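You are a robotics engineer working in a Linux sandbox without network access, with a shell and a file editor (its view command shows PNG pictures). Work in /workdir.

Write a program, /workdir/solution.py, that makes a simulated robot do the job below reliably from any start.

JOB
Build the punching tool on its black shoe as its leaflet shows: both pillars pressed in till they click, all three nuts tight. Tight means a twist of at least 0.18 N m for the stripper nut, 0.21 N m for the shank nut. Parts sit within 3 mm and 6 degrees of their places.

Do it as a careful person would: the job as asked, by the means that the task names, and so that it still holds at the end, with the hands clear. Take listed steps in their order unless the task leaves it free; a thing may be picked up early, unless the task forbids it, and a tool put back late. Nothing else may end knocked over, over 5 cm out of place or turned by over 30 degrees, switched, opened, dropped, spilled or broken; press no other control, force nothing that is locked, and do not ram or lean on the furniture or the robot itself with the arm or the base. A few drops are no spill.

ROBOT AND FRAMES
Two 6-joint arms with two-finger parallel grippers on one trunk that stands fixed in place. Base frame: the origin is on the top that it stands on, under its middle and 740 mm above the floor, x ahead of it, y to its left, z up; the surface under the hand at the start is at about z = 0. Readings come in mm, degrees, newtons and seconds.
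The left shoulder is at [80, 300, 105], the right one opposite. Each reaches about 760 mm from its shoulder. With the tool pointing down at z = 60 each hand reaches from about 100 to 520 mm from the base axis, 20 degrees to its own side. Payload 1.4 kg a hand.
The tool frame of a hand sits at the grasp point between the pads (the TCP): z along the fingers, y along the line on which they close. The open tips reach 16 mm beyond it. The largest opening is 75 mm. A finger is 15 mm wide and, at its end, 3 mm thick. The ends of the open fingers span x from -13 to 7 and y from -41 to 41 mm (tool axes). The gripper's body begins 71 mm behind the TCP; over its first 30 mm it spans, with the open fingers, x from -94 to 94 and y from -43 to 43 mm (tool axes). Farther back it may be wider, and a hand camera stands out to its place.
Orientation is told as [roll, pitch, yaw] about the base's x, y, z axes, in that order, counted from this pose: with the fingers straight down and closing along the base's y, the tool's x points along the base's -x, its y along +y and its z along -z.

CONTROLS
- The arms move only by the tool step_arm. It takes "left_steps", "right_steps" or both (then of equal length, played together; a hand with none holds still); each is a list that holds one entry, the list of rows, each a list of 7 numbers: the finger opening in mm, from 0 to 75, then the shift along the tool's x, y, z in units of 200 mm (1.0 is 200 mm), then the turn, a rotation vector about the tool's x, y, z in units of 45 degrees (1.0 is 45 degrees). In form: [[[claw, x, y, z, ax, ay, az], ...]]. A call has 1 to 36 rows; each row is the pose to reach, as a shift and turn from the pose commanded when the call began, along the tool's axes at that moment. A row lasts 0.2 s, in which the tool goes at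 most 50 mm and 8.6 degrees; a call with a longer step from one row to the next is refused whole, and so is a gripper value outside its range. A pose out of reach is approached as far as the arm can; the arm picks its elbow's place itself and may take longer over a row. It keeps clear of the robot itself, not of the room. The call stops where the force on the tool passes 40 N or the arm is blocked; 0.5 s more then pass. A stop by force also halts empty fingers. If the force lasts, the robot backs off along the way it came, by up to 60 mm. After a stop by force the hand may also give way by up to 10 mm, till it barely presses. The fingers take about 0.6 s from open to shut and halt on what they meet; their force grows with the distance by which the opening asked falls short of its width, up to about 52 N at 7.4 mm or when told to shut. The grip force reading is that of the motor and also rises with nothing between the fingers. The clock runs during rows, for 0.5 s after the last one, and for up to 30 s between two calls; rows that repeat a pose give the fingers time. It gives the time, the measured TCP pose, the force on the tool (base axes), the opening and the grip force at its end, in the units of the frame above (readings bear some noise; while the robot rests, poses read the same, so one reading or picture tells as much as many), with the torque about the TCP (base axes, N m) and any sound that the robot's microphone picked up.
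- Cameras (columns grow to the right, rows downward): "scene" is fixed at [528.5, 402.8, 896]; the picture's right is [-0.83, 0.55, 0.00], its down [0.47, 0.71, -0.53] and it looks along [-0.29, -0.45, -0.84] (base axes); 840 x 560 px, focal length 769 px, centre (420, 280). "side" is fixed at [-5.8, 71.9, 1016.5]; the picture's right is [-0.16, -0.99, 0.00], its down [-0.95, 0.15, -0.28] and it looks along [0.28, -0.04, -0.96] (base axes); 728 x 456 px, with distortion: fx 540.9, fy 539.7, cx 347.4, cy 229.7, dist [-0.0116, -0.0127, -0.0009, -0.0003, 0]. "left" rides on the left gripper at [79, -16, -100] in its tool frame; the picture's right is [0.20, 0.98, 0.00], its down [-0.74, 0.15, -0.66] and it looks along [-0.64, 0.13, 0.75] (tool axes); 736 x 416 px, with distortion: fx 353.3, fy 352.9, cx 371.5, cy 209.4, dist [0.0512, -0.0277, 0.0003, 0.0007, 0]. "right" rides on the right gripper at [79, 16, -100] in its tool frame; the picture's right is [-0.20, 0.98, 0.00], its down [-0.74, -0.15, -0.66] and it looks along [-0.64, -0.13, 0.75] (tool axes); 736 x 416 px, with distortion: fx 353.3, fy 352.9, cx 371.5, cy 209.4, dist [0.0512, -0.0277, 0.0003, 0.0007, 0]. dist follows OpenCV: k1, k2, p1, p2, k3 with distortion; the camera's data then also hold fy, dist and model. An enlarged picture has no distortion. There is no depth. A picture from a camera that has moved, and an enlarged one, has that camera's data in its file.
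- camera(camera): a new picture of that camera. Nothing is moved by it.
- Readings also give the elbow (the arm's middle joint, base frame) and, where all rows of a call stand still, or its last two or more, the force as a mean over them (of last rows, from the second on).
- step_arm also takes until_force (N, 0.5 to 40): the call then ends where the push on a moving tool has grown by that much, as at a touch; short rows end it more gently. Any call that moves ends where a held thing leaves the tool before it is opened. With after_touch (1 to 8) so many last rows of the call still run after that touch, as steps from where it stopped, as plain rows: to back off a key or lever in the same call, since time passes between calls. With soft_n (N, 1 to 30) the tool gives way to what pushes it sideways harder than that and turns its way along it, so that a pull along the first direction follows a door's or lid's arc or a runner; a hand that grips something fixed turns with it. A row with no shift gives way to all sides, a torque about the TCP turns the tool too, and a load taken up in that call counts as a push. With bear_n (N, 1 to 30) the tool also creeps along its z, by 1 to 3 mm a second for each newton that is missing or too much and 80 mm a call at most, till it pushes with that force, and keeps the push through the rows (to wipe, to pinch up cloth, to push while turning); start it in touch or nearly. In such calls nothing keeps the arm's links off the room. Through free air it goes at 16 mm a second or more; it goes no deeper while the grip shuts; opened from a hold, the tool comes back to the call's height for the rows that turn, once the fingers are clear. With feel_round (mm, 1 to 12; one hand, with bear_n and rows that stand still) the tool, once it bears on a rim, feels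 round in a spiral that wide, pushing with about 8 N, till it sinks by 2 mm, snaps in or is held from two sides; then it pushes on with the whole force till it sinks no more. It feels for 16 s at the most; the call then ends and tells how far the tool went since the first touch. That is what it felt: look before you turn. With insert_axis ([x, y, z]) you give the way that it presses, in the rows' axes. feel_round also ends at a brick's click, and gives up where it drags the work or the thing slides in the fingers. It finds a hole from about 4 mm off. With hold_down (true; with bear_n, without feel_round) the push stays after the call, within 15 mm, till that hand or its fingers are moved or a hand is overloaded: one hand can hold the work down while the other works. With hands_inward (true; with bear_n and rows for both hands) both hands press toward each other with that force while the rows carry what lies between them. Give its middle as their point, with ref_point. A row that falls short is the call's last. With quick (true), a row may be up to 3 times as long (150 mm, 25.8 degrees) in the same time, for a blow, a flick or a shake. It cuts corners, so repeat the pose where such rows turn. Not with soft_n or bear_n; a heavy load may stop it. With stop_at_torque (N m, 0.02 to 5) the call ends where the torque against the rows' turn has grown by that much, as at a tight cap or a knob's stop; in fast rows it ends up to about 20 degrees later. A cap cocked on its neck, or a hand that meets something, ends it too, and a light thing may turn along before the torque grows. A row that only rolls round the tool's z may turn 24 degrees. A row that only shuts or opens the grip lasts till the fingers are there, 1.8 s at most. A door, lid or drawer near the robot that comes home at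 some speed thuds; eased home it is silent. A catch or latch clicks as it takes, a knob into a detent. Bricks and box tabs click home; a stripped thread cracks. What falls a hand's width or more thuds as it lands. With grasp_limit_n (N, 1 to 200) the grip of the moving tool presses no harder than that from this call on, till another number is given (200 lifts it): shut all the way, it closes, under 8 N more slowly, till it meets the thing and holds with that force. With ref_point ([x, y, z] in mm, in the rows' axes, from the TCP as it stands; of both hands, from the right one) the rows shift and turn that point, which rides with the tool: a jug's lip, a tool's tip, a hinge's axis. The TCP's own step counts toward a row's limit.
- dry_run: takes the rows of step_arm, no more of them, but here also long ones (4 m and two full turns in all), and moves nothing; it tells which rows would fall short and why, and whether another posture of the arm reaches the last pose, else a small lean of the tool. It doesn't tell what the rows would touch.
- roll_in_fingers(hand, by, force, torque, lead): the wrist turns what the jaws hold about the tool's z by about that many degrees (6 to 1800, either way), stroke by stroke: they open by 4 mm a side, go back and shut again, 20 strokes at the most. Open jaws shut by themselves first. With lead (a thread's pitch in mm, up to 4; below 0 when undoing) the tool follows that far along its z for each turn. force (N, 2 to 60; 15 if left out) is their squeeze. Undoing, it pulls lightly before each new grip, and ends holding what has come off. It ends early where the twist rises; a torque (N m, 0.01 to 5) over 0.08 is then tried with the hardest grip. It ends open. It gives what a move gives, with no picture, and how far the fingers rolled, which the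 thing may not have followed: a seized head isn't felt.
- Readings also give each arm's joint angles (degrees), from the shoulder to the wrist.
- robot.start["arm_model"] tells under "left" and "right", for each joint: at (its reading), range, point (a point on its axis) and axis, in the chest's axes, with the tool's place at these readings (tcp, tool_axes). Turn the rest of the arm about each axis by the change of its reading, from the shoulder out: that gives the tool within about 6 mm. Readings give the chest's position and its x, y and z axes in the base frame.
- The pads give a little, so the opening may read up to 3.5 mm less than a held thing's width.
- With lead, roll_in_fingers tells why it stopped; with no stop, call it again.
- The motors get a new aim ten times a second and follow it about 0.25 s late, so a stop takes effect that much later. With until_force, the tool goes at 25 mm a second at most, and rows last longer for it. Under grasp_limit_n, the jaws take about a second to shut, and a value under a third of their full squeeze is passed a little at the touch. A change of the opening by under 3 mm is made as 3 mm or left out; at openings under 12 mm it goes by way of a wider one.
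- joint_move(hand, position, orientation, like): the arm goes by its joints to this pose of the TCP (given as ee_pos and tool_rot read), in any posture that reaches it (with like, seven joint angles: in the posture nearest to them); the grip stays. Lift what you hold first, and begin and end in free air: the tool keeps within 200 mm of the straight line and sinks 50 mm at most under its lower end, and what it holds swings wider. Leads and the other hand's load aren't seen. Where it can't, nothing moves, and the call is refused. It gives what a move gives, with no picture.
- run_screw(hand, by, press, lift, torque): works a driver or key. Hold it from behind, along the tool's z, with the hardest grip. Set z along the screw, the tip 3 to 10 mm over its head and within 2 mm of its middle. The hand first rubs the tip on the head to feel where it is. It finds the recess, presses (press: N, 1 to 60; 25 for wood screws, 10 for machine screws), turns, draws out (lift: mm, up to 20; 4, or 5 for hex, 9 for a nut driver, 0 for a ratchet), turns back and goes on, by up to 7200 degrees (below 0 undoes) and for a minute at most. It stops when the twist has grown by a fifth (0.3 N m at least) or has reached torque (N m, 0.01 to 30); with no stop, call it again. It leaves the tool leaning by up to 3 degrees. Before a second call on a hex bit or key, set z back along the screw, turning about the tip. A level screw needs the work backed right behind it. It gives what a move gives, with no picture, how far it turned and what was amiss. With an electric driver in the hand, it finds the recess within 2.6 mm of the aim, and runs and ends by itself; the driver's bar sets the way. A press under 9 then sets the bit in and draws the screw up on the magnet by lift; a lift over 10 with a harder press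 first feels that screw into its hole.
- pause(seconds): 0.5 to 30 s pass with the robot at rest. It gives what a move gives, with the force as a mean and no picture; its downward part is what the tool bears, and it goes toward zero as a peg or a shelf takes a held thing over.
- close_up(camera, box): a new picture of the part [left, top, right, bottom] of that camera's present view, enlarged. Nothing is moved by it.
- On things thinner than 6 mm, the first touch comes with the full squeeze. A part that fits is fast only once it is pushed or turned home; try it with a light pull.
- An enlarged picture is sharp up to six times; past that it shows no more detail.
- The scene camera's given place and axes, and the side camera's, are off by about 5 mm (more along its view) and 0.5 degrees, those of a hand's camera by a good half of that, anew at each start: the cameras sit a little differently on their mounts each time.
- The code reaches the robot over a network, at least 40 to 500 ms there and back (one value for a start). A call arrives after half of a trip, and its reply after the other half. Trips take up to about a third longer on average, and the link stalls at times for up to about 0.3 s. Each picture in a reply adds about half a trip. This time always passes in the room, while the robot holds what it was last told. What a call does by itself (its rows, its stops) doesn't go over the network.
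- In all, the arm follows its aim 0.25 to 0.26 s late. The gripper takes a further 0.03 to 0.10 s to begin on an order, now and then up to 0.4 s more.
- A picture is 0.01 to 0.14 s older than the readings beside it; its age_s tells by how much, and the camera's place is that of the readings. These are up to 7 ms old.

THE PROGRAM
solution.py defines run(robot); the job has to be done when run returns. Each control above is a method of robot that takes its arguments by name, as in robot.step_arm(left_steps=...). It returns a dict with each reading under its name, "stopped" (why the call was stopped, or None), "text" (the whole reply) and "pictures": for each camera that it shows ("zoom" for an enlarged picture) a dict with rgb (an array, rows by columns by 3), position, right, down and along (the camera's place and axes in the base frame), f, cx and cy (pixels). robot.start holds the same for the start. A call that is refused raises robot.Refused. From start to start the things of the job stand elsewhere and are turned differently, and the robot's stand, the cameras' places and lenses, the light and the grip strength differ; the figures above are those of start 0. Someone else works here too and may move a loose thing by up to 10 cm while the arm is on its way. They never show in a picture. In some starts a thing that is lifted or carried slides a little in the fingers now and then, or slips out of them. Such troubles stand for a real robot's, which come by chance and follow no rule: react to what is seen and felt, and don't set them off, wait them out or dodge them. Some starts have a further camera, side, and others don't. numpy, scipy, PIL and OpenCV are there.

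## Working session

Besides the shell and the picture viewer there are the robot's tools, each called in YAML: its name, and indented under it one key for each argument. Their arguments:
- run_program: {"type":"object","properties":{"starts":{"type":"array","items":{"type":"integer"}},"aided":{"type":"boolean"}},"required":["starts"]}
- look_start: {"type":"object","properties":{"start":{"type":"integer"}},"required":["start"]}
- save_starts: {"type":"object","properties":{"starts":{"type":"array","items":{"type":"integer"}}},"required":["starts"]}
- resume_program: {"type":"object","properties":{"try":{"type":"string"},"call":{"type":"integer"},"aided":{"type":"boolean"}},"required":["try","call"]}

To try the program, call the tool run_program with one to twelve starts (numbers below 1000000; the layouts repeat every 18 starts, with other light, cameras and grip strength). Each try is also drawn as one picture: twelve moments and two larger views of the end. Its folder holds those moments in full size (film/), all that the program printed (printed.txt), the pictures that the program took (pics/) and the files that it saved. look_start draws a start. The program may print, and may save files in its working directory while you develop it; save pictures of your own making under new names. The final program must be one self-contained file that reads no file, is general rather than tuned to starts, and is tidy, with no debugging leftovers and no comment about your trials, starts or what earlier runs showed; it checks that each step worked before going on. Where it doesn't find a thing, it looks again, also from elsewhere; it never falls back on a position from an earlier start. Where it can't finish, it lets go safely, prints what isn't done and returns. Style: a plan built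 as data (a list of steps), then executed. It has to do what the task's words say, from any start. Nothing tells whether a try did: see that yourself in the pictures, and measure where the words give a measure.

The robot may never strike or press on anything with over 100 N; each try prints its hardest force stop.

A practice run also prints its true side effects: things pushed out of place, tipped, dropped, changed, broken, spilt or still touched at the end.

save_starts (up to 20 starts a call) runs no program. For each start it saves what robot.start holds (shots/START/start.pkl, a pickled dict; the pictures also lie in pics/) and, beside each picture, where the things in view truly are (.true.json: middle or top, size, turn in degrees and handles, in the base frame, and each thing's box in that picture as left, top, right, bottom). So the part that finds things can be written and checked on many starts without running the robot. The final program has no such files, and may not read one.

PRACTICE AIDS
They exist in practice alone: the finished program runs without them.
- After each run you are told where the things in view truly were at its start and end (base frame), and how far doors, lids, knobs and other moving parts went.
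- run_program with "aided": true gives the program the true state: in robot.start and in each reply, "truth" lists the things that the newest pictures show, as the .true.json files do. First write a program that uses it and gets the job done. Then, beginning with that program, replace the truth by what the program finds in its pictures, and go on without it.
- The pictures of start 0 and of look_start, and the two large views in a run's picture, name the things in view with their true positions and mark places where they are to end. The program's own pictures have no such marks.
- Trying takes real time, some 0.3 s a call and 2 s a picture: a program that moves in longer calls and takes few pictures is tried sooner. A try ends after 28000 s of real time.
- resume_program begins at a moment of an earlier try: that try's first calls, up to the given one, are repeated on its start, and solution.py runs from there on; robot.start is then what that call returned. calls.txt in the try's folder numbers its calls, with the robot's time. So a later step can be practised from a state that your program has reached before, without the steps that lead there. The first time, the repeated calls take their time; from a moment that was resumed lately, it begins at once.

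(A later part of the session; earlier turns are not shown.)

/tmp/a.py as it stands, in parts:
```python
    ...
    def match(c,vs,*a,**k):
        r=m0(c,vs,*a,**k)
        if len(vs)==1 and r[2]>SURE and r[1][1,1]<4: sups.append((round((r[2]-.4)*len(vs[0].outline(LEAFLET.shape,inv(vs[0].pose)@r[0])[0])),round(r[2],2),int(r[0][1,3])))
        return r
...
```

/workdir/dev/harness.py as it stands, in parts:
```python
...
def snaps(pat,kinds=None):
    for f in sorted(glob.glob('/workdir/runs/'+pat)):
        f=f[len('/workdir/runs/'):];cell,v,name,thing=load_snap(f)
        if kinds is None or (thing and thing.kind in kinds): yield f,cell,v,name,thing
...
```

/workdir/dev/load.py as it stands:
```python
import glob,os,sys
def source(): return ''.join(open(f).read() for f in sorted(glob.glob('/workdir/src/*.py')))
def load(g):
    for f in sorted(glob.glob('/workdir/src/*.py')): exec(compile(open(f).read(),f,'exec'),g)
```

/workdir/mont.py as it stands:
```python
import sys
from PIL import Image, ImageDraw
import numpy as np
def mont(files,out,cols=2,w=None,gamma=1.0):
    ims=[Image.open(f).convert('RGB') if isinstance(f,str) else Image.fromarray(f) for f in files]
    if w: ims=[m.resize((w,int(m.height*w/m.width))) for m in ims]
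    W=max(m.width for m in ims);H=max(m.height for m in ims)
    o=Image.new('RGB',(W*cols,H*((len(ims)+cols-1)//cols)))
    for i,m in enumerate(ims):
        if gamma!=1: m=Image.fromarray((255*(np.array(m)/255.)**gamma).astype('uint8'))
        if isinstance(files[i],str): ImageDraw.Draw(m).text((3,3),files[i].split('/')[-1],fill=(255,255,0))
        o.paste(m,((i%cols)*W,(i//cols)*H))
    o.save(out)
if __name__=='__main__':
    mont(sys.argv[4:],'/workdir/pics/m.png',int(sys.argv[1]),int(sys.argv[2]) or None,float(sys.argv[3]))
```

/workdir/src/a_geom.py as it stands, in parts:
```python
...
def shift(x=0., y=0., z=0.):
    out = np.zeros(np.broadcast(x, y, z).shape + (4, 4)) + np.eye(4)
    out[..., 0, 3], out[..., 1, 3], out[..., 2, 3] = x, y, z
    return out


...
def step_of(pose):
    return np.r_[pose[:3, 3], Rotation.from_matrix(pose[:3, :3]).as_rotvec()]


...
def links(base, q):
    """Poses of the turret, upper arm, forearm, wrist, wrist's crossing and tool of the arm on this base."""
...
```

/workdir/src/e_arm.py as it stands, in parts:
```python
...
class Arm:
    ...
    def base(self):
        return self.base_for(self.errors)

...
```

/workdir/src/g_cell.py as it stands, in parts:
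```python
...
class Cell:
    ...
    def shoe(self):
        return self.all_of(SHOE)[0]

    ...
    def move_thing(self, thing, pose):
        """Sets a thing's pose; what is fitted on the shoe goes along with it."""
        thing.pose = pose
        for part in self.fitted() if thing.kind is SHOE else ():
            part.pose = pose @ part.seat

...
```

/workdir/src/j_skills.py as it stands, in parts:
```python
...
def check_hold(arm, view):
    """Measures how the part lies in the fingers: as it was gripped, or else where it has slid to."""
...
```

View /workdir/pics/m.png

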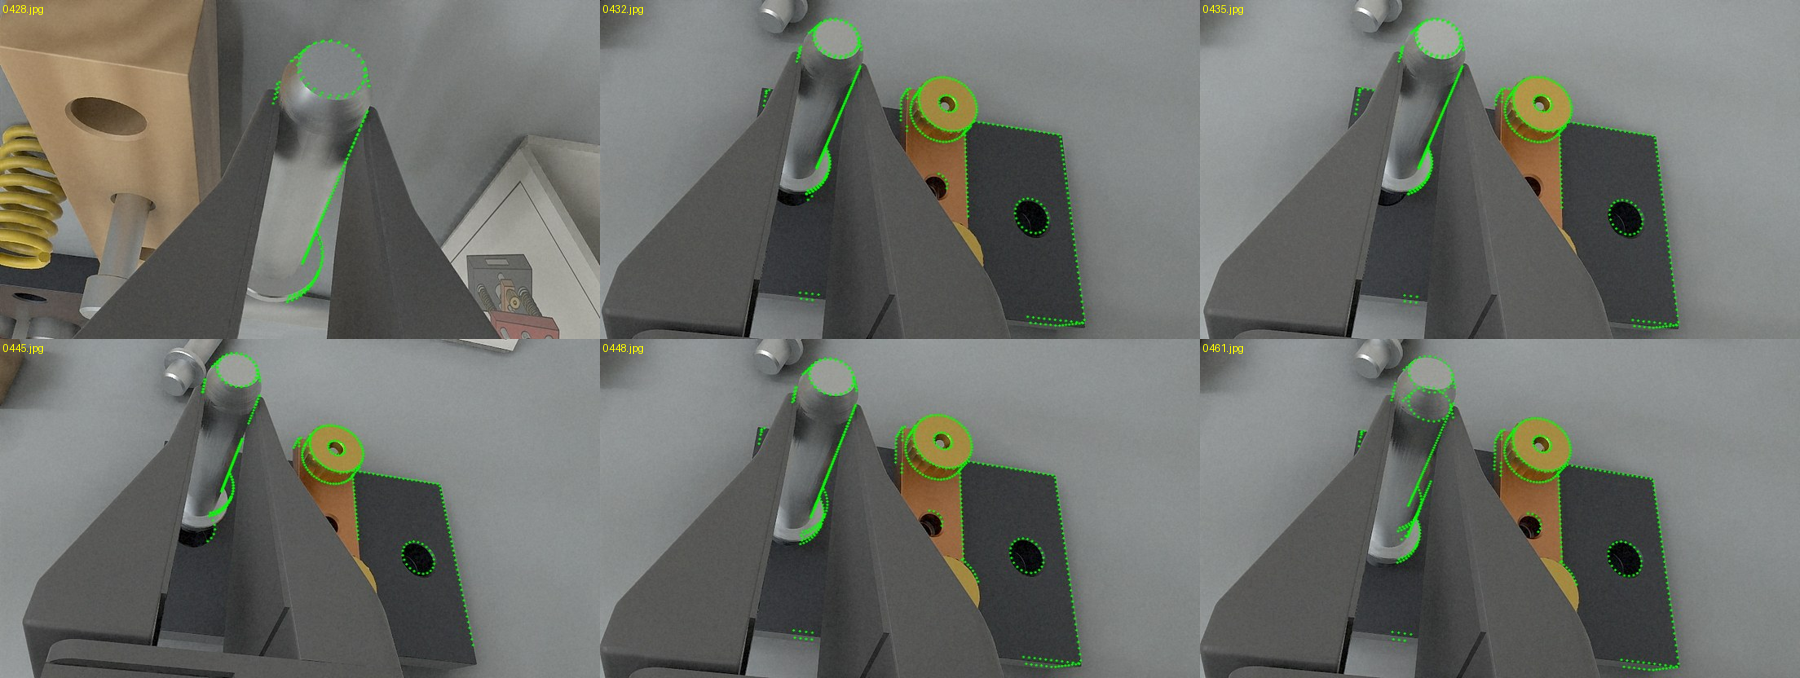

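```bash
cd /workdir/dev; cat > t22.py <<'E'
from harness import *
for pat in sys.argv[1:]:
  for f,c,v,name,thing in snaps(pat):
    a=c.arms[name=='right'];o=[]
    if not a.held: continue
    try: check_hold(a,v)
    except Trouble: pass
    c.move_thing(c.shoe,c.anchor);base=c.shoe.pose
    for sp in ([2,2,1,.005,.005,.01],[4,4,4,.02,.02,.02]):
        p,C,s=c.match([v],c.shoe,sp,6)
        if sp[0]>3:
            p2,C,s=c.match([v],c.shoe,sp,0,p);p=p2
        part=inv(p)@a.held.pose
        o.append('%s %s sd%s s%.2f foot%s'%(np.round(step_of(p@inv(base))[3:]/DEG,1),np.round((p@shift(z=27))[:3,3]-(base@shift(z=27))[:3,3],1),np.round(np.sqrt(np.diag(C))[:3],1),s,np.round(part[:3,3],1)))
    print(f[9:11],f.split('/')[-1][:4],a.held.kind.name[-6:],'q5 %d'%(a.motors[4]/DEG),' | '.join(o).replace('  ',' '))
E
OMP_NUM_THREADS=1 python t22.py '029_start42/snaps/*insert*' '027_start34/snaps/*insert*' | awk 'NR%2==0' | cut -c1-200
```

```text
42 0166 die q5 2 [ 0.1 -0. -0. ] [-0.5 0.1 0.1] sd[0.1 0.1 0.2] s0.89 foot[-1.8 0.1 28.6] | [ 0.1 -0.1 -0. ] [-0.5 0.1 0.1] sd[0.1 0.1 0.2] s0.90 foot[-1.8 0.1 28.6]
42 0190 er bar q5 1 [ 0.3 -0.1 0.1] [-0.1 -0.1 -0.3] sd[0.1 0.1 0.2] s0.91 foot[-0.1 0.3 62.9] | [ 0.5 -0.2 0.1] [-0.1 -0.2 -0.2] sd[0.1 0.1 0.2] s0.92 foot[ 0.1 0.2 62.8]
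42 0214 er nut q5 16 [ 0.1 0.1 -0.1] [ 0.8 -0.1 -0.3] sd[0.1 0.1 0.3] s0.82 foot[ 0.4 -27.9 61.2] | [0.4 1.1 0.2] [ 0.8 -0. -0.3] sd[0.1 0.1 0.3] s0.84 foot[ 0.4 -27.3 61.7]
42 0319 er nut q5 17 [ 0.1 -0. -0.1] [0.4 0.3 0.7] sd[0.1 0.1 0.3] s0.78 foot[-2.2 30.9 64.5] | [ 0.2 -0. -0.1] [0.4 0.3 0.8] sd[0.1 0.1 0.3] s0.78 foot[-2.1 30.9 64.5]
42 0435 pillar q5 -66 [-0.5 -0.  0.1] [ 0.1 -1.1 2. ] sd[0.3 0.2 0.5] s0.69 foot[54. -1.5 26.5] | [ 0. -0.3 0.1] [-2.  0.6 5.6] sd[0.2 0.1 0.3] s0.76 foot[52.2 -3.5 22.3]
42 0448 pillar q5 -67 [-0.7 -0. -0.1] [ 0.1 -1.1 3. ] sd[0.3 0.2 0.4] s0.67 foot[56.1 -0.3 25.4] | [-0.1 -0.6 0.1] [-1.9 0.3 5.9] sd[0.2 0.1 0.3] s0.77 foot[54.6 -2.3 21.9]
42 0461 pillar q5 -67 [-0.6 -0. -0.4] [-1. -0.9 3.3] sd[0.3 0.2 0.4] s0.72 foot[58.8 -2. 25.5] | [-0.1 -0.6 0. ] [-2.4 0.1 5.5] sd[0.2 0.2 0.3] s0.77 foot[57.8 -3.8 22.7]
42 0504 pillar q5 -65 [-0.6 0. -0.3] [-0.1 -0.4 3.5] sd[0.2 0.2 0.4] s0.74 foot[56.5 2.1 20.6] | [-0.1 -0.8 0.2] [-1.4 0.5 5.5] sd[0.2 0.2 0.3] s0.78 foot[55.6 0.5 18.2]
34 0104 die q5 -5 [-0.3 0.1 -0.1] [ 3.6 -0.6 1. ] sd[0.1 0.1 0.2] s0.92 foot[ 0.9 2.1 27.9] | [-0.5 0.3 -0. ] [ 3.7 -0.5 1. ] sd[0.1 0.1 0.2] s0.92 foot[ 0.9 2.2 27.9]
34 0123 er bar q5 -2 [ 0.3 -0.1 0.2] [-1.8 0.9 0.5] sd[0.1 0.1 0.2] s0.94 foot[-1.3 0.2 56.5] | [ 0.6 -0.3 0.2] [-1.9 0.8 0.4] sd[0.1 0.1 0.2] s0.94 foot[-1.2 -0.1 56.5]
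34 0139 er nut q5 -16 [-0.2 -0.2 -0. ] [-0.8 0.3 -0. ] sd[0.1 0.1 0.3] s0.82 foot[-1.2 30.6 63.1] | [-0.3 -0.5 -0.1] [-0.8 0.2 -0. ] sd[0.1 0.1 0.3] s0.82 foot[-1.5 30.4 63.2]
34 0205 er nut q5 12 [ 0. -0.1 0.1] [ 0. -0.5 -0.1] sd[0.1 0.1 0.2] s0.69 foot[ -1.1 -27.5 62.5] | [ 0.1 -0.4 0.1] [ 0.1 -0.6 0.1] sd[0.1 0.1 0.3] s0.66 foot[ -1. -27.7 62.2]
34 0278 pillar q5 -65 [0.3 0.7 0.1] [-1.7 -1.6 0.2] sd[0.1 0.1 0.2] s0.74 foot[59.2 -1.5 21.6] | [ 0.2 1. -0. ] [-1.8 -1.6 0.3] sd[0.1 0.1 0.2] s0.75 foot[59.1 -1.5 21.3]
34 0327 pillar q5 -67 [-0.1 -0.2 -0.1] [0.4 1.2 1.2] sd[0.1 0.1 0.2] s0.83 foot[-56.5  3.4 21.6] | [-0.1 -0.3 -0.1] [0.4 1.2 1.3] sd[0.1 0.1 0.2] s0.82 foot[-56.4  3.3 21.4]
34 0357 spring q5 -27 [-0.1 0.4 -0. ] [ 1.3 -2.2 1.3] sd[0.1 0.1 0.2] s0.68 foot[ 56.3  1.5 115.4] | [-0.1 0.6 -0.1] [ 1.3 -2.2 1.4] sd[0.1 0.1 0.2] s0.69 foot[ 56.4  1.8 115.2]
34 0375 spring q5 -31 [ 0. -0.4 -0. ] [ 0.  1.6 -0.2] sd[0.1 0.1 0.3] s0.61 foot[-53.9  0. 107.6] | [ 0. -0.6 -0.1] [ 0.  1.6 -0.2] sd[0.1 0.1 0.3] s0.62 foot[-54.1 -0.2 107.5]
34 0391  plate q5 -8 [-0. -0.1 -0. ] [-0.6 1.3 -0.2] sd[0.3 0.2 0.9] s0.53 foot[ -2.9  2.4 105.2] | [ 0.3 -0.2 -0. ] [-2.2 1.7 5.4] sd[0.4 0.2 1.5] s0.68 foot[-4.2 1.2 99.7]
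34 0408 punch q5 29 [-0. -0.3 -0.1] [ 0.2 -0.4 1.2] sd[0.1 0.1 0.3] s0.78 foot[ 1.  1. 98.9] | [-0.1 -0.5 -0. ] [ 0.3 -0.3 1.9] sd[0.1 0.1 0.3] s0.79 foot[ 0.8 1. 98.3]
```

```bash
cd /workdir/dev; cat > t23.py <<'E'
from harness import *
D=collections.defaultdict(list)
def torq(base,q,p):
    fr=links(base,q);out=np.zeros(6)
    for j,(k,ax) in enumerate(((0,2),(1,1),(2,1),(3,1),(4,0),(5,2))):
        o=fr[k][:3,3] if j<5 else fr[4][:3,3]
        out[j]=np.cross(p-o,-UP/102)@fr[k][:3,ax]
    return out
for pat in('027_*/snaps/*take*','029_*/snaps/*take*','027_*/snaps/*insert*','029_*/snaps/*insert*','02[79]_*/snaps/*set_down*','029_*/snaps/*bring*'):
  last=None
  for f,c,v,name,thing in snaps(pat):
    a=c.arms[name=='right'];n=int(f.split('/')[-1][:4])
    first=last is None or abs(n-last)>12;last=n
    if a.held and first: D[a.held.kind.name].append((torq(a.base,a.joints,a.held.middle),np.degrees(a.motors-a.aim),'take' in f))
pickle.dump(dict(D),open('/tmp/droop.pkl','wb'))
for k,L in D.items():
    X=np.array([l[0] for l in L]);Y=np.array([l[1] for l in L]);tk=np.array([l[2] for l in L])
    print(k,len(L),'deg per Nm/kg',(X*Y).sum(0)[1:]/(X*X).sum(0)[1:],'rms torque',np.sqrt((X*X).mean(0))[1:],'mean Y take',Y[tk].mean(0)[1:],'ins',Y[~tk].mean(0)[1:])
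E
OMP_NUM_THREADS=1 python t23.py; grep -h -A1 "'grasp_limit_n': 200} " /workdir/runs/027_start32/log.txt | grep -v "bear_n" | grep "rows 3" | sed -E 's/.*\] F (\[[^]]*\]).* w ([0-9.]+).*/\1 w\2/' | tr '\n' ' '
```

```text
die 26 deg per Nm/kg [0.06 0.17 0.77 0.49 8.57] rms torque [2.88 2.04 0.48 0.62 0.  ] mean Y take [ 0.57  0.36 -0.37 -0.02 -0.03] ins [-0.12  0.29 -0.31 -0.09 -0.06]
stripper bar 14 deg per Nm/kg [  0.15   0.17   1.15   1.01 -22.22] rms torque [2.93 2.13 0.42 0.34 0.  ] mean Y take [ 0.69  0.46 -0.64 -0.01 -0.01] ins [ 0.29  0.27 -0.14  0.18 -0.12]
stripper nut 26 deg per Nm/kg [ 0.09  0.08  0.61  0.22 39.53] rms torque [3.02 2.25 0.3  0.83 0.  ] mean Y take [ 0.58  0.22 -0.25  0.   -0.28] ins [-0.06  0.15 -0.04 -0.07 -0.35]
pillar 24 deg per Nm/kg [0.13 0.16 0.21 1.12 5.86] rms torque [3.32 2.47 0.44 1.11 0.01] mean Y take [ 0.7   0.53  0.08 -0.21 -0.14] ins [ 0.18  0.17 -0.03  0.87 -0.22]
spring 12 deg per Nm/kg [ 0.04  0.08  0.09  0.2  -0.88] rms torque [3.63 2.54 0.35 1.13 0.  ] mean Y take [ 0.37  0.25 -0.16 -0.02 -0.05] ins [-0.06  0.21 -0.25  0.19  0.06]
punch plate 6 deg per Nm/kg [ 0.16  0.38  2.01  1.17 14.8 ] rms torque [2.89 2.24 0.26 0.32 0.01] mean Y take [ 0.81  0.54 -0.47  0.07 -0.03] ins [ 0.29  1.13 -0.6   0.23 -0.17]
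punch 6 deg per Nm/kg [ 0.03  0.07 -0.27  0.2  12.47] rms torque [3.51 2.58 0.18 1.33 0.01] mean Y take [ 0.48  0.05  0.06 -0.08 -0.14] ins [-0.21  0.29 -0.15  0.33 -0.14]
shank nut 4 deg per Nm/kg [  0.05   0.16   0.6    0.89 -54.82] rms torque [3.3  2.65 0.41 1.21 0.  ] mean Y take [ 0.35  0.59  0.41 -0.01 -0.12] ins [-0.03  0.21 -0.1  -0.14 -0.22]
[-0.4, -0.5, -0.6] w27.0 [0.4, 0.9, -3.4] w25.3 [-0.1, 1.2, -3.1] w24.9 [-0.8, -0.9, -1.2] w24.9 [3.4, -3.6, -1.9] w15.0 [0.3, -0.7, -1.6] w15.0 [-0.9, 0.4, -3.0] w15.0 [-0.4, 0.0, -2.5] w24.7 [5.5, -5.1, -0.7] w24.9 [-3.2, 0.5, -3.5] w43.9 [0.5, -0.6, -1.7] w13.5 [-0.8, 1.2, -4.6] w18.1 
```

```bash
cd /workdir; wc -l src/*.py; cat src/a_geom.py src/e_arm.py
```

```text
  158 src/a_geom.py
  111 src/b_shape.py
  126 src/c_parts.py
  212 src/d_view.py
  216 src/e_arm.py
   96 src/f_room.py
  306 src/g_cell.py
  222 src/gs_survey.py
   65 src/h_grasp.py
   80 src/i_route.py
  270 src/j_skills.py
  116 src/k_plan.py
 1978 total
"""Build the punching tool on its shoe, step by step as its leaflet shows.

Lengths are in mm and angles in radians; a pose is a 4 x 4 matrix in the base frame.
"""
import collections
import contextlib
import copy
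import functools
import itertools
import re

import cv2
import numpy as np
from numpy.linalg import inv, norm
from scipy.optimize import least_squares
from scipy.spatial import ConvexHull, KDTree
from scipy.spatial.transform import Rotation

DEG = np.pi / 180
UP = np.array([0., 0., 1.])


class Trouble(Exception):
    """A step did not work out."""


class NoWay(Trouble):
    """A move was not begun, since it is out of reach or blocked."""


class Barred(NoWay):
    """The robot would not make a move that seemed fine. That is noted, so a new plan will go round it."""


def replanning(action):
    """Lets an action begin anew a few times where the robot bars one of its moves."""
    @functools.wraps(action)
    def attempt(*arguments, **options):
        for _ in range(5):
            with contextlib.suppress(Barred):
                return action(*arguments, **options)
        return action(*arguments, **options)
    return attempt


# ---------------------------------------------------------------- poses

def shift(x=0., y=0., z=0.):
    out = np.zeros(np.broadcast(x, y, z).shape + (4, 4)) + np.eye(4)
    out[..., 0, 3], out[..., 1, 3], out[..., 2, 3] = x, y, z
    return out


def turn(axis, angle):
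    """Rotation about the axis 'x', 'y' or 'z'; an array of angles gives a stack of poses."""
    i, j = {'x': (1, 2), 'y': (2, 0), 'z': (0, 1)}[axis]
    out = np.zeros(np.shape(angle) + (4, 4)) + np.eye(4)
    out[..., i, i] = out[..., j, j] = np.cos(angle)
    out[..., j, i] = np.sin(angle)
    out[..., i, j] = -np.sin(angle)
    return out


def pose_of(rotation, position):
    out = np.eye(4)
    out[:3, :3], out[:3, 3] = rotation, position
    return out


def nudge(step):
    """The pose for a step of six numbers: a shift and a rotation vector."""
    return pose_of(cv2.Rodrigues(np.array(step[3:6], float))[0], step[:3])


def step_of(pose):
    return np.r_[pose[:3, 3], Rotation.from_matrix(pose[:3, :3]).as_rotvec()]


def carry(pose, points):
    return points @ np.swapaxes(pose[..., :3, :3], -1, -2) + pose[..., None, :3, 3]


def unit(vector):
    return vector / (norm(vector, axis=-1, keepdims=True) + 1e-12)


def wrap(angle, period=2 * np.pi):
    return (angle + period / 2) % period - period / 2


def angle_between(a, b):
    return np.arccos(np.clip(np.sum(unit(a) * unit(b), -1), -1, 1))


def beads(*corners, radius, pitch):
    """Balls (x, y, z, radius) along a line of corners."""
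    corners = np.array(corners, float)
    rows = [np.linspace(a, b, 2 + int(norm(b - a) / pitch)) for a, b in zip(corners, corners[1:])]
    points = np.unique(np.vstack(rows), axis=0)
    return np.c_[points, np.full(len(points), radius)]


def swing(a, b):
    """The smallest rotation that takes direction a to direction b."""
    return nudge(np.r_[0, 0, 0, unit(np.cross(a, b)) * angle_between(a, b)])


# ---------------------------------------------------------------- the arms' kinematics

SHOULDERS = {'left': np.array([60., 300., 105.]), 'right': np.array([60., -300., 105.])}
SHOULDER_OUT, UPPER_ARM, FOREARM, WRIST, HAND = 20., 264., (-60., 245.), 74., (44., 0., 166.25)
JOINT_LOW = np.array([-148, -88, 2, -88, -88, -118]) * DEG
JOINT_HIGH = np.array([148, 118, 175, 88, 88, 118]) * DEG
CAMERA_Y = {'left': -16, 'right': 16}
TOOL_DOWN = np.diag([-1., 1., -1., 1.])


def links(base, q):
    """Poses of the turret, upper arm, forearm, wrist, wrist's crossing and tool of the arm on this base."""
    q = np.moveaxis(np.asarray(q, float), -1, 0)
    turret = base @ turn('z', q[0])
    upper = turret @ shift(x=SHOULDER_OUT) @ turn('y', q[1])
    fore = upper @ shift(z=UPPER_ARM) @ turn('y', q[2])
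    wrist = fore @ shift(x=FOREARM[0], z=FOREARM[1]) @ turn('y', q[3])
    crossing = wrist @ shift(z=WRIST) @ turn('x', q[4])
    return turret, upper, fore, wrist, crossing, crossing @ turn('z', q[5]) @ shift(*HAND)


def forward(base, q):
    return links(base, q)[-1]


def joints_for(base, tool):
    """Joint angles (elbow up) for one tool pose or a stack; NaN where it is too far."""
    tool = inv(base) @ tool
    centre = tool[..., :3, 3] - tool[..., :3, :3] @ np.array(HAND)
    heading = np.arctan2(centre[..., 1], centre[..., 0])
    local = turn('z', -heading) @ tool
    pitch = np.arctan2(local[..., 0, 2], local[..., 2, 2]) % (2 * np.pi)
    out = np.hypot(centre[..., 0], centre[..., 1]) - SHOULDER_OUT - WRIST * np.sin(pitch)
    high = centre[..., 2] - WRIST * np.cos(pitch)
    fore = np.hypot(*FOREARM)
    cos = (out ** 2 + high ** 2 - UPPER_ARM ** 2 - fore ** 2) / (2 * UPPER_ARM * fore)
    bend = np.arccos(np.where(abs(cos) <= 1, cos, np.nan))
    lean = np.arctan2(out, high) - np.arctan2(fore * np.sin(bend), UPPER_ARM + fore * cos)
    elbow = bend + np.arctan2(-FOREARM[0], FOREARM[1])
    return np.stack([heading, lean, elbow, pitch - lean - elbow,
                     -np.arcsin(np.clip(local[..., 1, 2], -1, 1)),
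                     np.arctan2(local[..., 1, 0], local[..., 1, 1])], -1)


def joint_room(q):
    """How far the nearest joint is from its end; a stretched elbow and a wrist over the shoulder count as ends."""
    lean, slope, pitch = np.moveaxis(np.cumsum(q[..., 1:4], -1), -1, 0)
    out = (SHOULDER_OUT + UPPER_ARM * np.sin(lean) + FOREARM[0] * np.cos(slope) + FOREARM[1] * np.sin(slope)
           + WRIST * np.sin(pitch))
    room = np.minimum(np.minimum(q - JOINT_LOW, JOINT_HIGH - q).min(-1), (out - 55) / 4 * DEG)
    return np.nan_to_num(np.minimum(room, (q[..., 2] - 24 * DEG) / 2), nan=-1.)


# ---------------------------------------------------------------- driving an arm

FRICTION_LAG = np.array([.15, .2, .25, .25, .2, .17]) * DEG
PLAY = np.array([.11, 0, 0, 0, 0, 0]) * DEG
ERROR_USUAL = np.r_[np.zeros(6), np.array([0, .05, .3, .2]) * DEG, np.zeros(5)]
ERROR_SPREAD = np.r_[np.array([.5, .7, .7, 2, 2, 2, .04, .05, .2, .2]) * DEG, 7, 7, 2, .6 * DEG, .6 * DEG]
LINK_MASSES = [(1, (0, 0, 130), 1.2), (2, (-45, 0, 130), 1.), (3, (0, 0, 40), .45), (4, (0, 0, 20), .4),
               (5, (-35, 0, -95), .7)]
UPPER_ARM_SHAPE = Shape(99.).lathe([(48, -30), (48, UPPER_ARM + 40)])
FOREARM_SHAPE = Shape(99.).lathe([(45, -30), (45, FOREARM[1] + 30)], x=-55)


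def gravity_torques(q):
    """What the arm's own weight loads each joint with, in N m."""
    frames = links(np.eye(4), q)
    out = np.zeros(np.shape(q))
    for joint, axis in ((1, 1), (2, 1), (3, 1), (4, 0)):
        frame = frames[joint]
        for link, place, mass in LINK_MASSES[joint - 1:]:
            lever = carry(frames[link], np.array([place]))[..., 0, :] - frame[..., :3, 3]
            out[..., joint] += np.sum(np.cross(lever, -UP * mass / 102) * frame[..., :3, axis], -1)
    return out


GUARDED_HAND = np.vstack([beads((-84, -36, -69), (-13, -36, -69), (-13, 36, -69), (-84, 36, -69), radius=25, pitch=40),
                          beads((-20, -25, -35), (-20, 25, -35), radius=18, pitch=60),
                          beads((0, -20, 8), (0, 20, 8), radius=6, pitch=60), [(-44, 0, -140, 21)]])
GUARDED_POLE = np.vstack([[(0, 0, 38, 55)], beads((-2, 0, 80), (-142, 0, 460), radius=32, pitch=35)])
GUARDED_TURRET = np.vstack([[(25, 0, 0, 48)], beads((0, 0, -90), (0, 0, 27), radius=45, pitch=30)])
GUARDED_UPPER_ARM = beads((-4, 0, 35), (-4, 0, 260), radius=48, pitch=35)


def guard_room(side, motors):
    """About how many mm the hand has left before the robot stops it short of its own body."""
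    def placed(frame, balls):
        return carry(frame, balls[:, :3]), balls[:, 3]

    def apart(one, other):
        squares = sum((one[0][..., :, None, k] - other[0][..., None, :, k]) ** 2 for k in range(3))
        return (np.sqrt(squares) - one[1][:, None] - other[1]).min((-1, -2))

    turret, upper, _, wrist, _, tool = links(shift(*SHOULDERS[side]), motors)
    hand = placed(tool, np.vstack([GUARDED_HAND, (78, CAMERA_Y[side], -113, 17)]))
    wrist = placed(wrist, np.array([(0, 0, 45, 42)]))
    trunk = placed(np.eye(4), GUARDED_POLE), placed(turret, GUARDED_TURRET)
    return np.min([apart(*pair) for pair in itertools.product((hand, wrist), trunk)]
                  + [apart(hand, placed(upper, GUARDED_UPPER_ARM))], 0)


class Arm:
    """One arm. Its readings are off by errors: six joint offsets, four sags, its base's shift and lean."""

    def __init__(self, robot, name):
        self.robot, self.name = robot, name
        self.errors, self.given_base = ERROR_USUAL, shift(*SHOULDERS[name])
        self.held = self.grasp = None  # the thing in the fingers, and the way it is held
        self.hold = self.gripped = None  # its pose in the tool frame: as last seen, and as it was gripped
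        self.heard = ''
        self.barred = np.zeros((0, 6))  # joint angles that the robot has turned down
        self.motors, self.slack = None, np.zeros(6)  # slack: where the links lie within their gears' play
        self.take_in(robot.start)
        self.aim, self.opening = self.motors, 75.
        self.lens = Lens(robot.start['pictures'][name])
        self.mount = self.given_mount = inv(self.reading) @ self.lens.given

    def take_in(self, reply):
        roll, pitch, yaw = np.radians(reply[self.name + '_tool_rot'])
        self.take_reading(shift(*reply[self.name + '_ee_pos'])
                          @ turn('z', yaw) @ turn('y', pitch) @ turn('x', roll) @ TOOL_DOWN)
        self.width, self.force = reply[self.name + '_width'], np.array(reply[self.name + '_force'])
        self.heard += ' '.join(re.findall('heard: .*', reply.get('text', '')))
        return reply

    def take_reading(self, pose):
        self.reading = pose
        self.turn_motors(joints_for(self.given_base, pose))
        if self.held:
            self.held.pose = self.tool @ self.hold

    def turn_motors(self, motors):
        if self.motors is not None:
            self.slack = np.clip(self.slack + self.motors - motors, -PLAY, PLAY)
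        self.motors = motors

    def error(self, q, errors=None):
        errors = self.errors if errors is None else errors
        return errors[:6] + np.r_[0, errors[6:10], 0] * gravity_torques(q)

    def spare(self, q):
        """By how many radians the arm is clear of its ends, its own body and what is barred, at true joint angles."""
        motors = q - self.errors[:6]
        spare = np.array(np.minimum(joint_room(q) + 2 * DEG, joint_room(motors)))
        near = spare > -9 * DEG
        barred = norm(q[near][:, None] - self.barred, axis=2).min(1, initial=9) - 4 * DEG
        spare[near] = np.min([spare[near], barred, (2 + guard_room(self.name, motors[near]) / 3) * DEG], 0)
        return spare

    def base_for(self, errors):
        return self.given_base @ nudge(np.r_[errors[10:], 0])

    @property
    def base(self):
        return self.base_for(self.errors)

    @property
    def joints(self):
        return self.motors + self.slack + self.error(self.motors)

    @property
    def tool(self):
        return forward(self.base, self.joints)

    @property
    def eye(self):
        return self.tool @ self.mount

    def locate(self, view):
        """Gives a new picture of the hand's camera its true pose."""
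        self.take_reading(view.given @ inv(self.given_mount))
        view.pose = self.eye

    def screens(self, camera):
        """The arm's own parts as they may hide things from a camera."""
        frames = inv(camera) @ np.array(links(self.base, self.joints))
        return [(UPPER_ARM_SHAPE, frames[1], 0.), (FOREARM_SHAPE, frames[2], 0.),
                (hand_shape(round(self.width)), frames[5], 1.5)]

    def rows(self, aims, opening):
        """The robot's argument that takes the motors to these angles, row by row."""
        steps = [step_of(pose) for pose in inv(forward(self.base, self.aim)) @ forward(self.base, aims)]
        for before, step in zip(steps, steps[1:]):
            if norm(step[3:] - before[3:]) > np.pi:
                step[3:] -= 2 * np.pi * unit(step[3:])
        return {self.name + '_steps': [[[float(opening), *(step[:3] / 200).tolist(), *(step[3:] / (45 * DEG)).tolist()]
                                        for step in steps]]}

    def vet(self, aims, opening=None):
        """Asks the robot, without moving, whether it would go through these motor angles."""
        aims = aims[np.unique(np.linspace(0, len(aims) - 1, 36).round().astype(int))]
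        answer = self.robot.dry_run(**self.rows(aims, self.opening if opening is None else opening))['text']
        short = re.search(r'fall short: rows? (\d+)', answer)
        if short:
            aim = aims[int(short[1]) - 1]
            self.barred = np.vstack([self.barred, aim + self.error(aim)])
            raise Barred(f'the {self.name} arm cannot go that way')

    def play(self, aims, opening=None, **options):
        """Sends one row for each set of motor angles."""
        opening = self.opening if opening is None else opening
        reply = self.robot.step_arm(**self.rows(aims, opening), **options)
        for aim in () if reply['stopped'] else aims[:-2]:
            self.turn_motors(aim)
        self.take_in(reply)
        self.opening = opening
        gave_way = reply['stopped'] or 'out of reach' in reply['text'] or 'bear_n' in options
        self.aim = self.motors if gave_way else aims[-1]
        if self.held and self.width < self.grasp.width - 7:
            raise Trouble(f'the {self.held.kind.name} has slipped out of the fingers')
        return reply

    def aims_for(self, path, stride, swivel=7. * DEG):
        """Motor angles along a path of true joint angles, at most stride mm and swivel apart."""
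        path = np.array(path)
        path = np.vstack([self.motors + self.slack, path - self.error(path - self.error(path))])
        fine = np.vstack([np.linspace(a, b, 12, endpoint=False) for a, b in zip(path, path[1:])] + [path[-1]])
        poses = forward(self.base, fine)
        moves = inv(poses[:-1]) @ poses[1:]
        effort = np.maximum(norm(moves[:, :3, 3], axis=1) / stride,
                            Rotation.from_matrix(moves[:, :3, :3]).magnitude() / swivel)
        effort = np.r_[0, np.cumsum(effort + 1e-9)]
        marks = np.linspace(0, effort[-1], int(effort[-1] * 1.04) + 2)[1:]
        aims = np.stack([np.interp(marks, effort, column) for column in fine.T], 1)
        return aims + (FRICTION_LAG + PLAY) * np.tanh(np.diff(aims, axis=0, prepend=path[:1]) / (.05 * DEG))

    def follow(self, path, stride, opening=None):
        aims = self.aims_for(path, stride)
        self.vet(aims, opening)
        for first in range(0, len(aims), 36):
            reply = self.play(aims[first:first + 36], opening)
            if reply['stopped'] or abs(self.motors - aims[:first + 36][-1]).max() > 4 * DEG:
                self.reset_aim()
                raise Trouble(f"the {self.name} arm was stopped on its way ({reply['stopped']})")

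    def line_to(self, goal):
        """True joint angles along the straight way to a tool pose."""
        start = self.tool
        step = step_of(inv(start) @ goal)
        count = 1 + int(norm(step[:3]) / 12 + norm(step[3:]) / .15)
        path = joints_for(self.base, np.array([start @ nudge(step * k / count) for k in range(1, count + 1)]))
        if not (self.spare(path) > min(self.spare(self.joints), 0) - 1.5 * DEG).all():
            raise NoWay(f'the {self.name} arm cannot reach along its way')
        return path

    def slide(self, goal, stride=15.):
        self.follow(self.line_to(goal), stride)

    def draw_off(self, goal, stride):
        """Slides towards a pose in free air, as far as the arm can."""
        start = self.tool
        for share in (1, .75, .5, .25):
            with contextlib.suppress(NoWay):
                return self.slide(start @ nudge(share * step_of(inv(start) @ goal)), stride)

    def grip(self, opening, **options):
        return self.play(self.aim[None], opening, **options)

    def reset_aim(self):
        """After a touch the robot's command is unknown; a move by joints to where it stands sets it."""
        angles = Rotation.from_matrix((self.reading @ TOOL_DOWN)[:3, :3]).as_euler('xyz', degrees=True)
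        self.aim = self.motors
        with contextlib.suppress(self.robot.Refused):
            self.take_in(self.robot.joint_move(hand=self.name, position=self.reading[:3, 3].tolist(),
                                               orientation=angles.tolist()))
```

```bash
cd /workdir; cat src/h_grasp.py src/i_route.py
```

```text
# ---------------------------------------------------------------- choosing grasps

APPROACH, HOVER = 50., 15.


class Grasp:
    """A way to hold a kind of part: at one of its grips, leaning by tilt about the line of closing."""

    def __init__(self, kind, height, width, depth, tilt):
        self.kind, self.width, self.tilt = kind, width, tilt
        self.hand = shift(z=height) @ turn('y', tilt) @ TOOL_DOWN @ shift(z=depth - 16)


@functools.cache
def grasps_for(kind):
    """All grasps in which the hand touches the part with its pads alone."""
    tilts = np.arange(-135, 136, 5 if kind is SHANK else 7.5) * DEG
    grasps = [Grasp(kind, *grip, tilt) for grip in kind.grips for tilt in tilts]

    def fits(grasp):
        balls = hand_balls('left', grasp.width + 2)
        return (kind.shape.distance(carry(grasp.hand, balls[:, :3])) > balls[:, 3]).all()
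    return list(filter(fits, grasps))


class Options:
    """How well an arm can hold a part at a pose, for each grasp and each spin round the part's axis.

    rise is how far the hand has to move off from there: straight up if it carries the part.
    """

    def __init__(self, arm, grasps, pose, things, rise, carried):
        kind = grasps[0].kind
        spins = np.arange(0, 360, 15 if kind.round and pose[2, 2] > .9 else 180) * DEG
        if pose[2, 2] < .9:
            spins = (spins + np.array([[0], [-15], [15]]) * DEG).ravel()
        self.tools = pose @ turn('z', spins) @ np.array([grasp.hand for grasp in grasps])[:, None]
        above = shift(z=rise) @ self.tools if carried else backed_off(self.tools, rise)
        q = joints_for(arm.base, np.array([self.tools, above]))
        spare = arm.spare(q).min(0)
        self.cost = np.where((spare > 2 * DEG) & (self.tools[..., 2, 2] < -.1), 0., np.inf)
        self.opening = np.zeros(self.cost.shape)
        widths = np.array([grasp.width for grasp in grasps])[:, None] + self.opening
        for width in np.unique(widths):
            live = np.isfinite(self.cost) & (widths == width)
            if live.any():
                self.cost[live], self.opening[live] = self.crowding(arm, q[:, live], width, things, carried)
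        self.cost += (np.exp(-spare.clip(0) / (6 * DEG)) * 3 + 2 * (1 + self.tools[..., 2, 2])
                      + 12 * self.tools[..., 2, 1] ** 2 + 6 * (1 + (self.tools @ arm.mount)[..., 2, 2]) ** 2)
        self.best = self.cost.min(1)

    @staticmethod
    def crowding(arm, q, width, things, carried):
        """The cost of the nearness of other things, and the opening that suits it."""
        costs, openings = [], width + np.array([9.] if carried else [20., 13., 8.])
        for opening in openings:
            centres, radii = body_balls(arm, q, opening)
            gap, floor = gaps(centres, radii, things), centres[..., 2] - radii
            fingers = gap[..., radii < 6].min((0, 2))
            body = np.minimum(gap, floor)[..., radii > 6].min((0, 2))
            cost = 4 * np.exp(-fingers.clip(0) / 2.5) + 4 * np.exp(-body.clip(0) / 7) + 8 / (opening - width)
            costs.append(np.where((fingers > .3) & (body > 2) & (floor.min((0, 2)) > .2), cost, np.inf))
        return np.min(costs, 0), openings[np.argmin(costs, 0)]


# ---------------------------------------------------------------- planning a part's way

RELAY_COST, EASY = 3., 8.


class Station:
    """A pose on a part's way, with what it costs each arm to hold the part there in each grasp."""

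    def __init__(self, cell, thing, pose, rise=APPROACH, carried=False, seat=None):
        self.pose, self.seat = pose, seat
        grasps, others = grasps_for(thing.kind), cell.all_but(thing)
        self.costs = np.array([Options(arm, grasps, pose, others, rise, carried).best for arm in cell.arms])


class Leg:
    """The best way to carry a part from one station to another in one grasp."""

    def __init__(self, cell, thing, start, end):
        total = start.costs + end.costs
        arm, grasp = np.unravel_index(np.argmin(total), total.shape)
        self.thing, self.end, self.cost = thing, end, total[arm, grasp]
        self.arm, self.grasp = cell.arms[arm], grasps_for(thing.kind)[grasp]


def free_rests(cell, thing):
    """Poses for a part on the table, in each of three zones and for each heading where it has most room."""
    kind, balls, rests = thing.kind, load_balls(thing.kind), []
    lies = kind.lying is not None and (kind.size[2] > 50 or not thing.upright)
    stances = [(yaw, kind.lying) for yaw in range(0, 360, 45) if lies]
    stances += [(yaw, kind.standing) for yaw in ([0] if kind.round else range(0, 180, 45)) if kind.size[2] < 50]
    for (yaw, stance), zone in itertools.product(stances, (-300, -110, 80)):
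        x, y = np.mgrid[150:441:20, zone - 90:zone + 91:20].reshape(2, -1)
        poses = on_table(stance, x, y, yaw * DEG)
        gap = gaps(carry(poses, balls[:, :3]), balls[:, 3], cell.all_but(thing), 60.).min(1)
        best = np.argmax(gap - .08 * np.hypot(x - 300, y - zone))
        if gap[best] > 20:
            rests.append(poses[best])
    return rests


def first_leg(cell, things, seats, lead_in):
    """How to begin the cheapest way of one of the parts to one of the seats, with up to two rests."""
    starts = [Station(cell, thing, levelled(thing)) for thing in things]
    ends = [Station(cell, things[0], cell.shoe.pose @ seat, lead_in + HOVER, True, seat) for seat in seats]
    ways = [[Leg(cell, thing, start, end)] for thing, start in zip(things, starts) for end in ends]

    def cost(way):
        return sum(leg.cost + RELAY_COST for leg in way) - RELAY_COST

    for thing, start in zip(things, starts):
        if min(map(cost, ways)) > EASY and np.isfinite(start.costs).any():
            rests = [Station(cell, thing, pose) for pose in free_rests(cell, thing)]
            firsts = [Leg(cell, thing, start, rest) for rest in rests]
            lasts = [min((Leg(cell, thing, rest, end) for end in ends), key=lambda leg: leg.cost) for rest in rests]
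            for (first, one), (other, last) in itertools.product(zip(firsts, rests), zip(rests, lasts)):
                ways.append([first, last] if one is other else [first, Leg(cell, thing, one, other), last])
    best = min(ways, key=cost)
    if not np.isfinite(cost(best)):
        raise NoWay(f'there is no way to bring the {things[0].kind.name} to its seat')
    return best[0]


def next_leg(cell, things, seats, lead_in):
    """The next carry towards a seat; a neighbour that leans on one of the parts or hems them in goes first."""
    def gap(other):
        balls = load_balls(other.kind)
        return gaps(carry(other.pose, balls[:, :3]), balls[:, 3], things, 60.).min()

    neighbours = sorted((other for other in cell.loose() if other not in things and gap(other) < 60), key=gap)
    if not any(other.propped and gap(other) < 3 for other in neighbours):
        with contextlib.suppress(NoWay):
            return first_leg(cell, things, seats, lead_in)
    for other in neighbours:
        start = Station(cell, other, levelled(other))
        legs = [Leg(cell, other, start, Station(cell, other, pose)) for pose in free_rests(cell, other)]
        if any(np.isfinite(leg.cost) for leg in legs):
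            return min(legs, key=lambda leg: leg.cost)
    return first_leg(cell, things, seats, lead_in)
```

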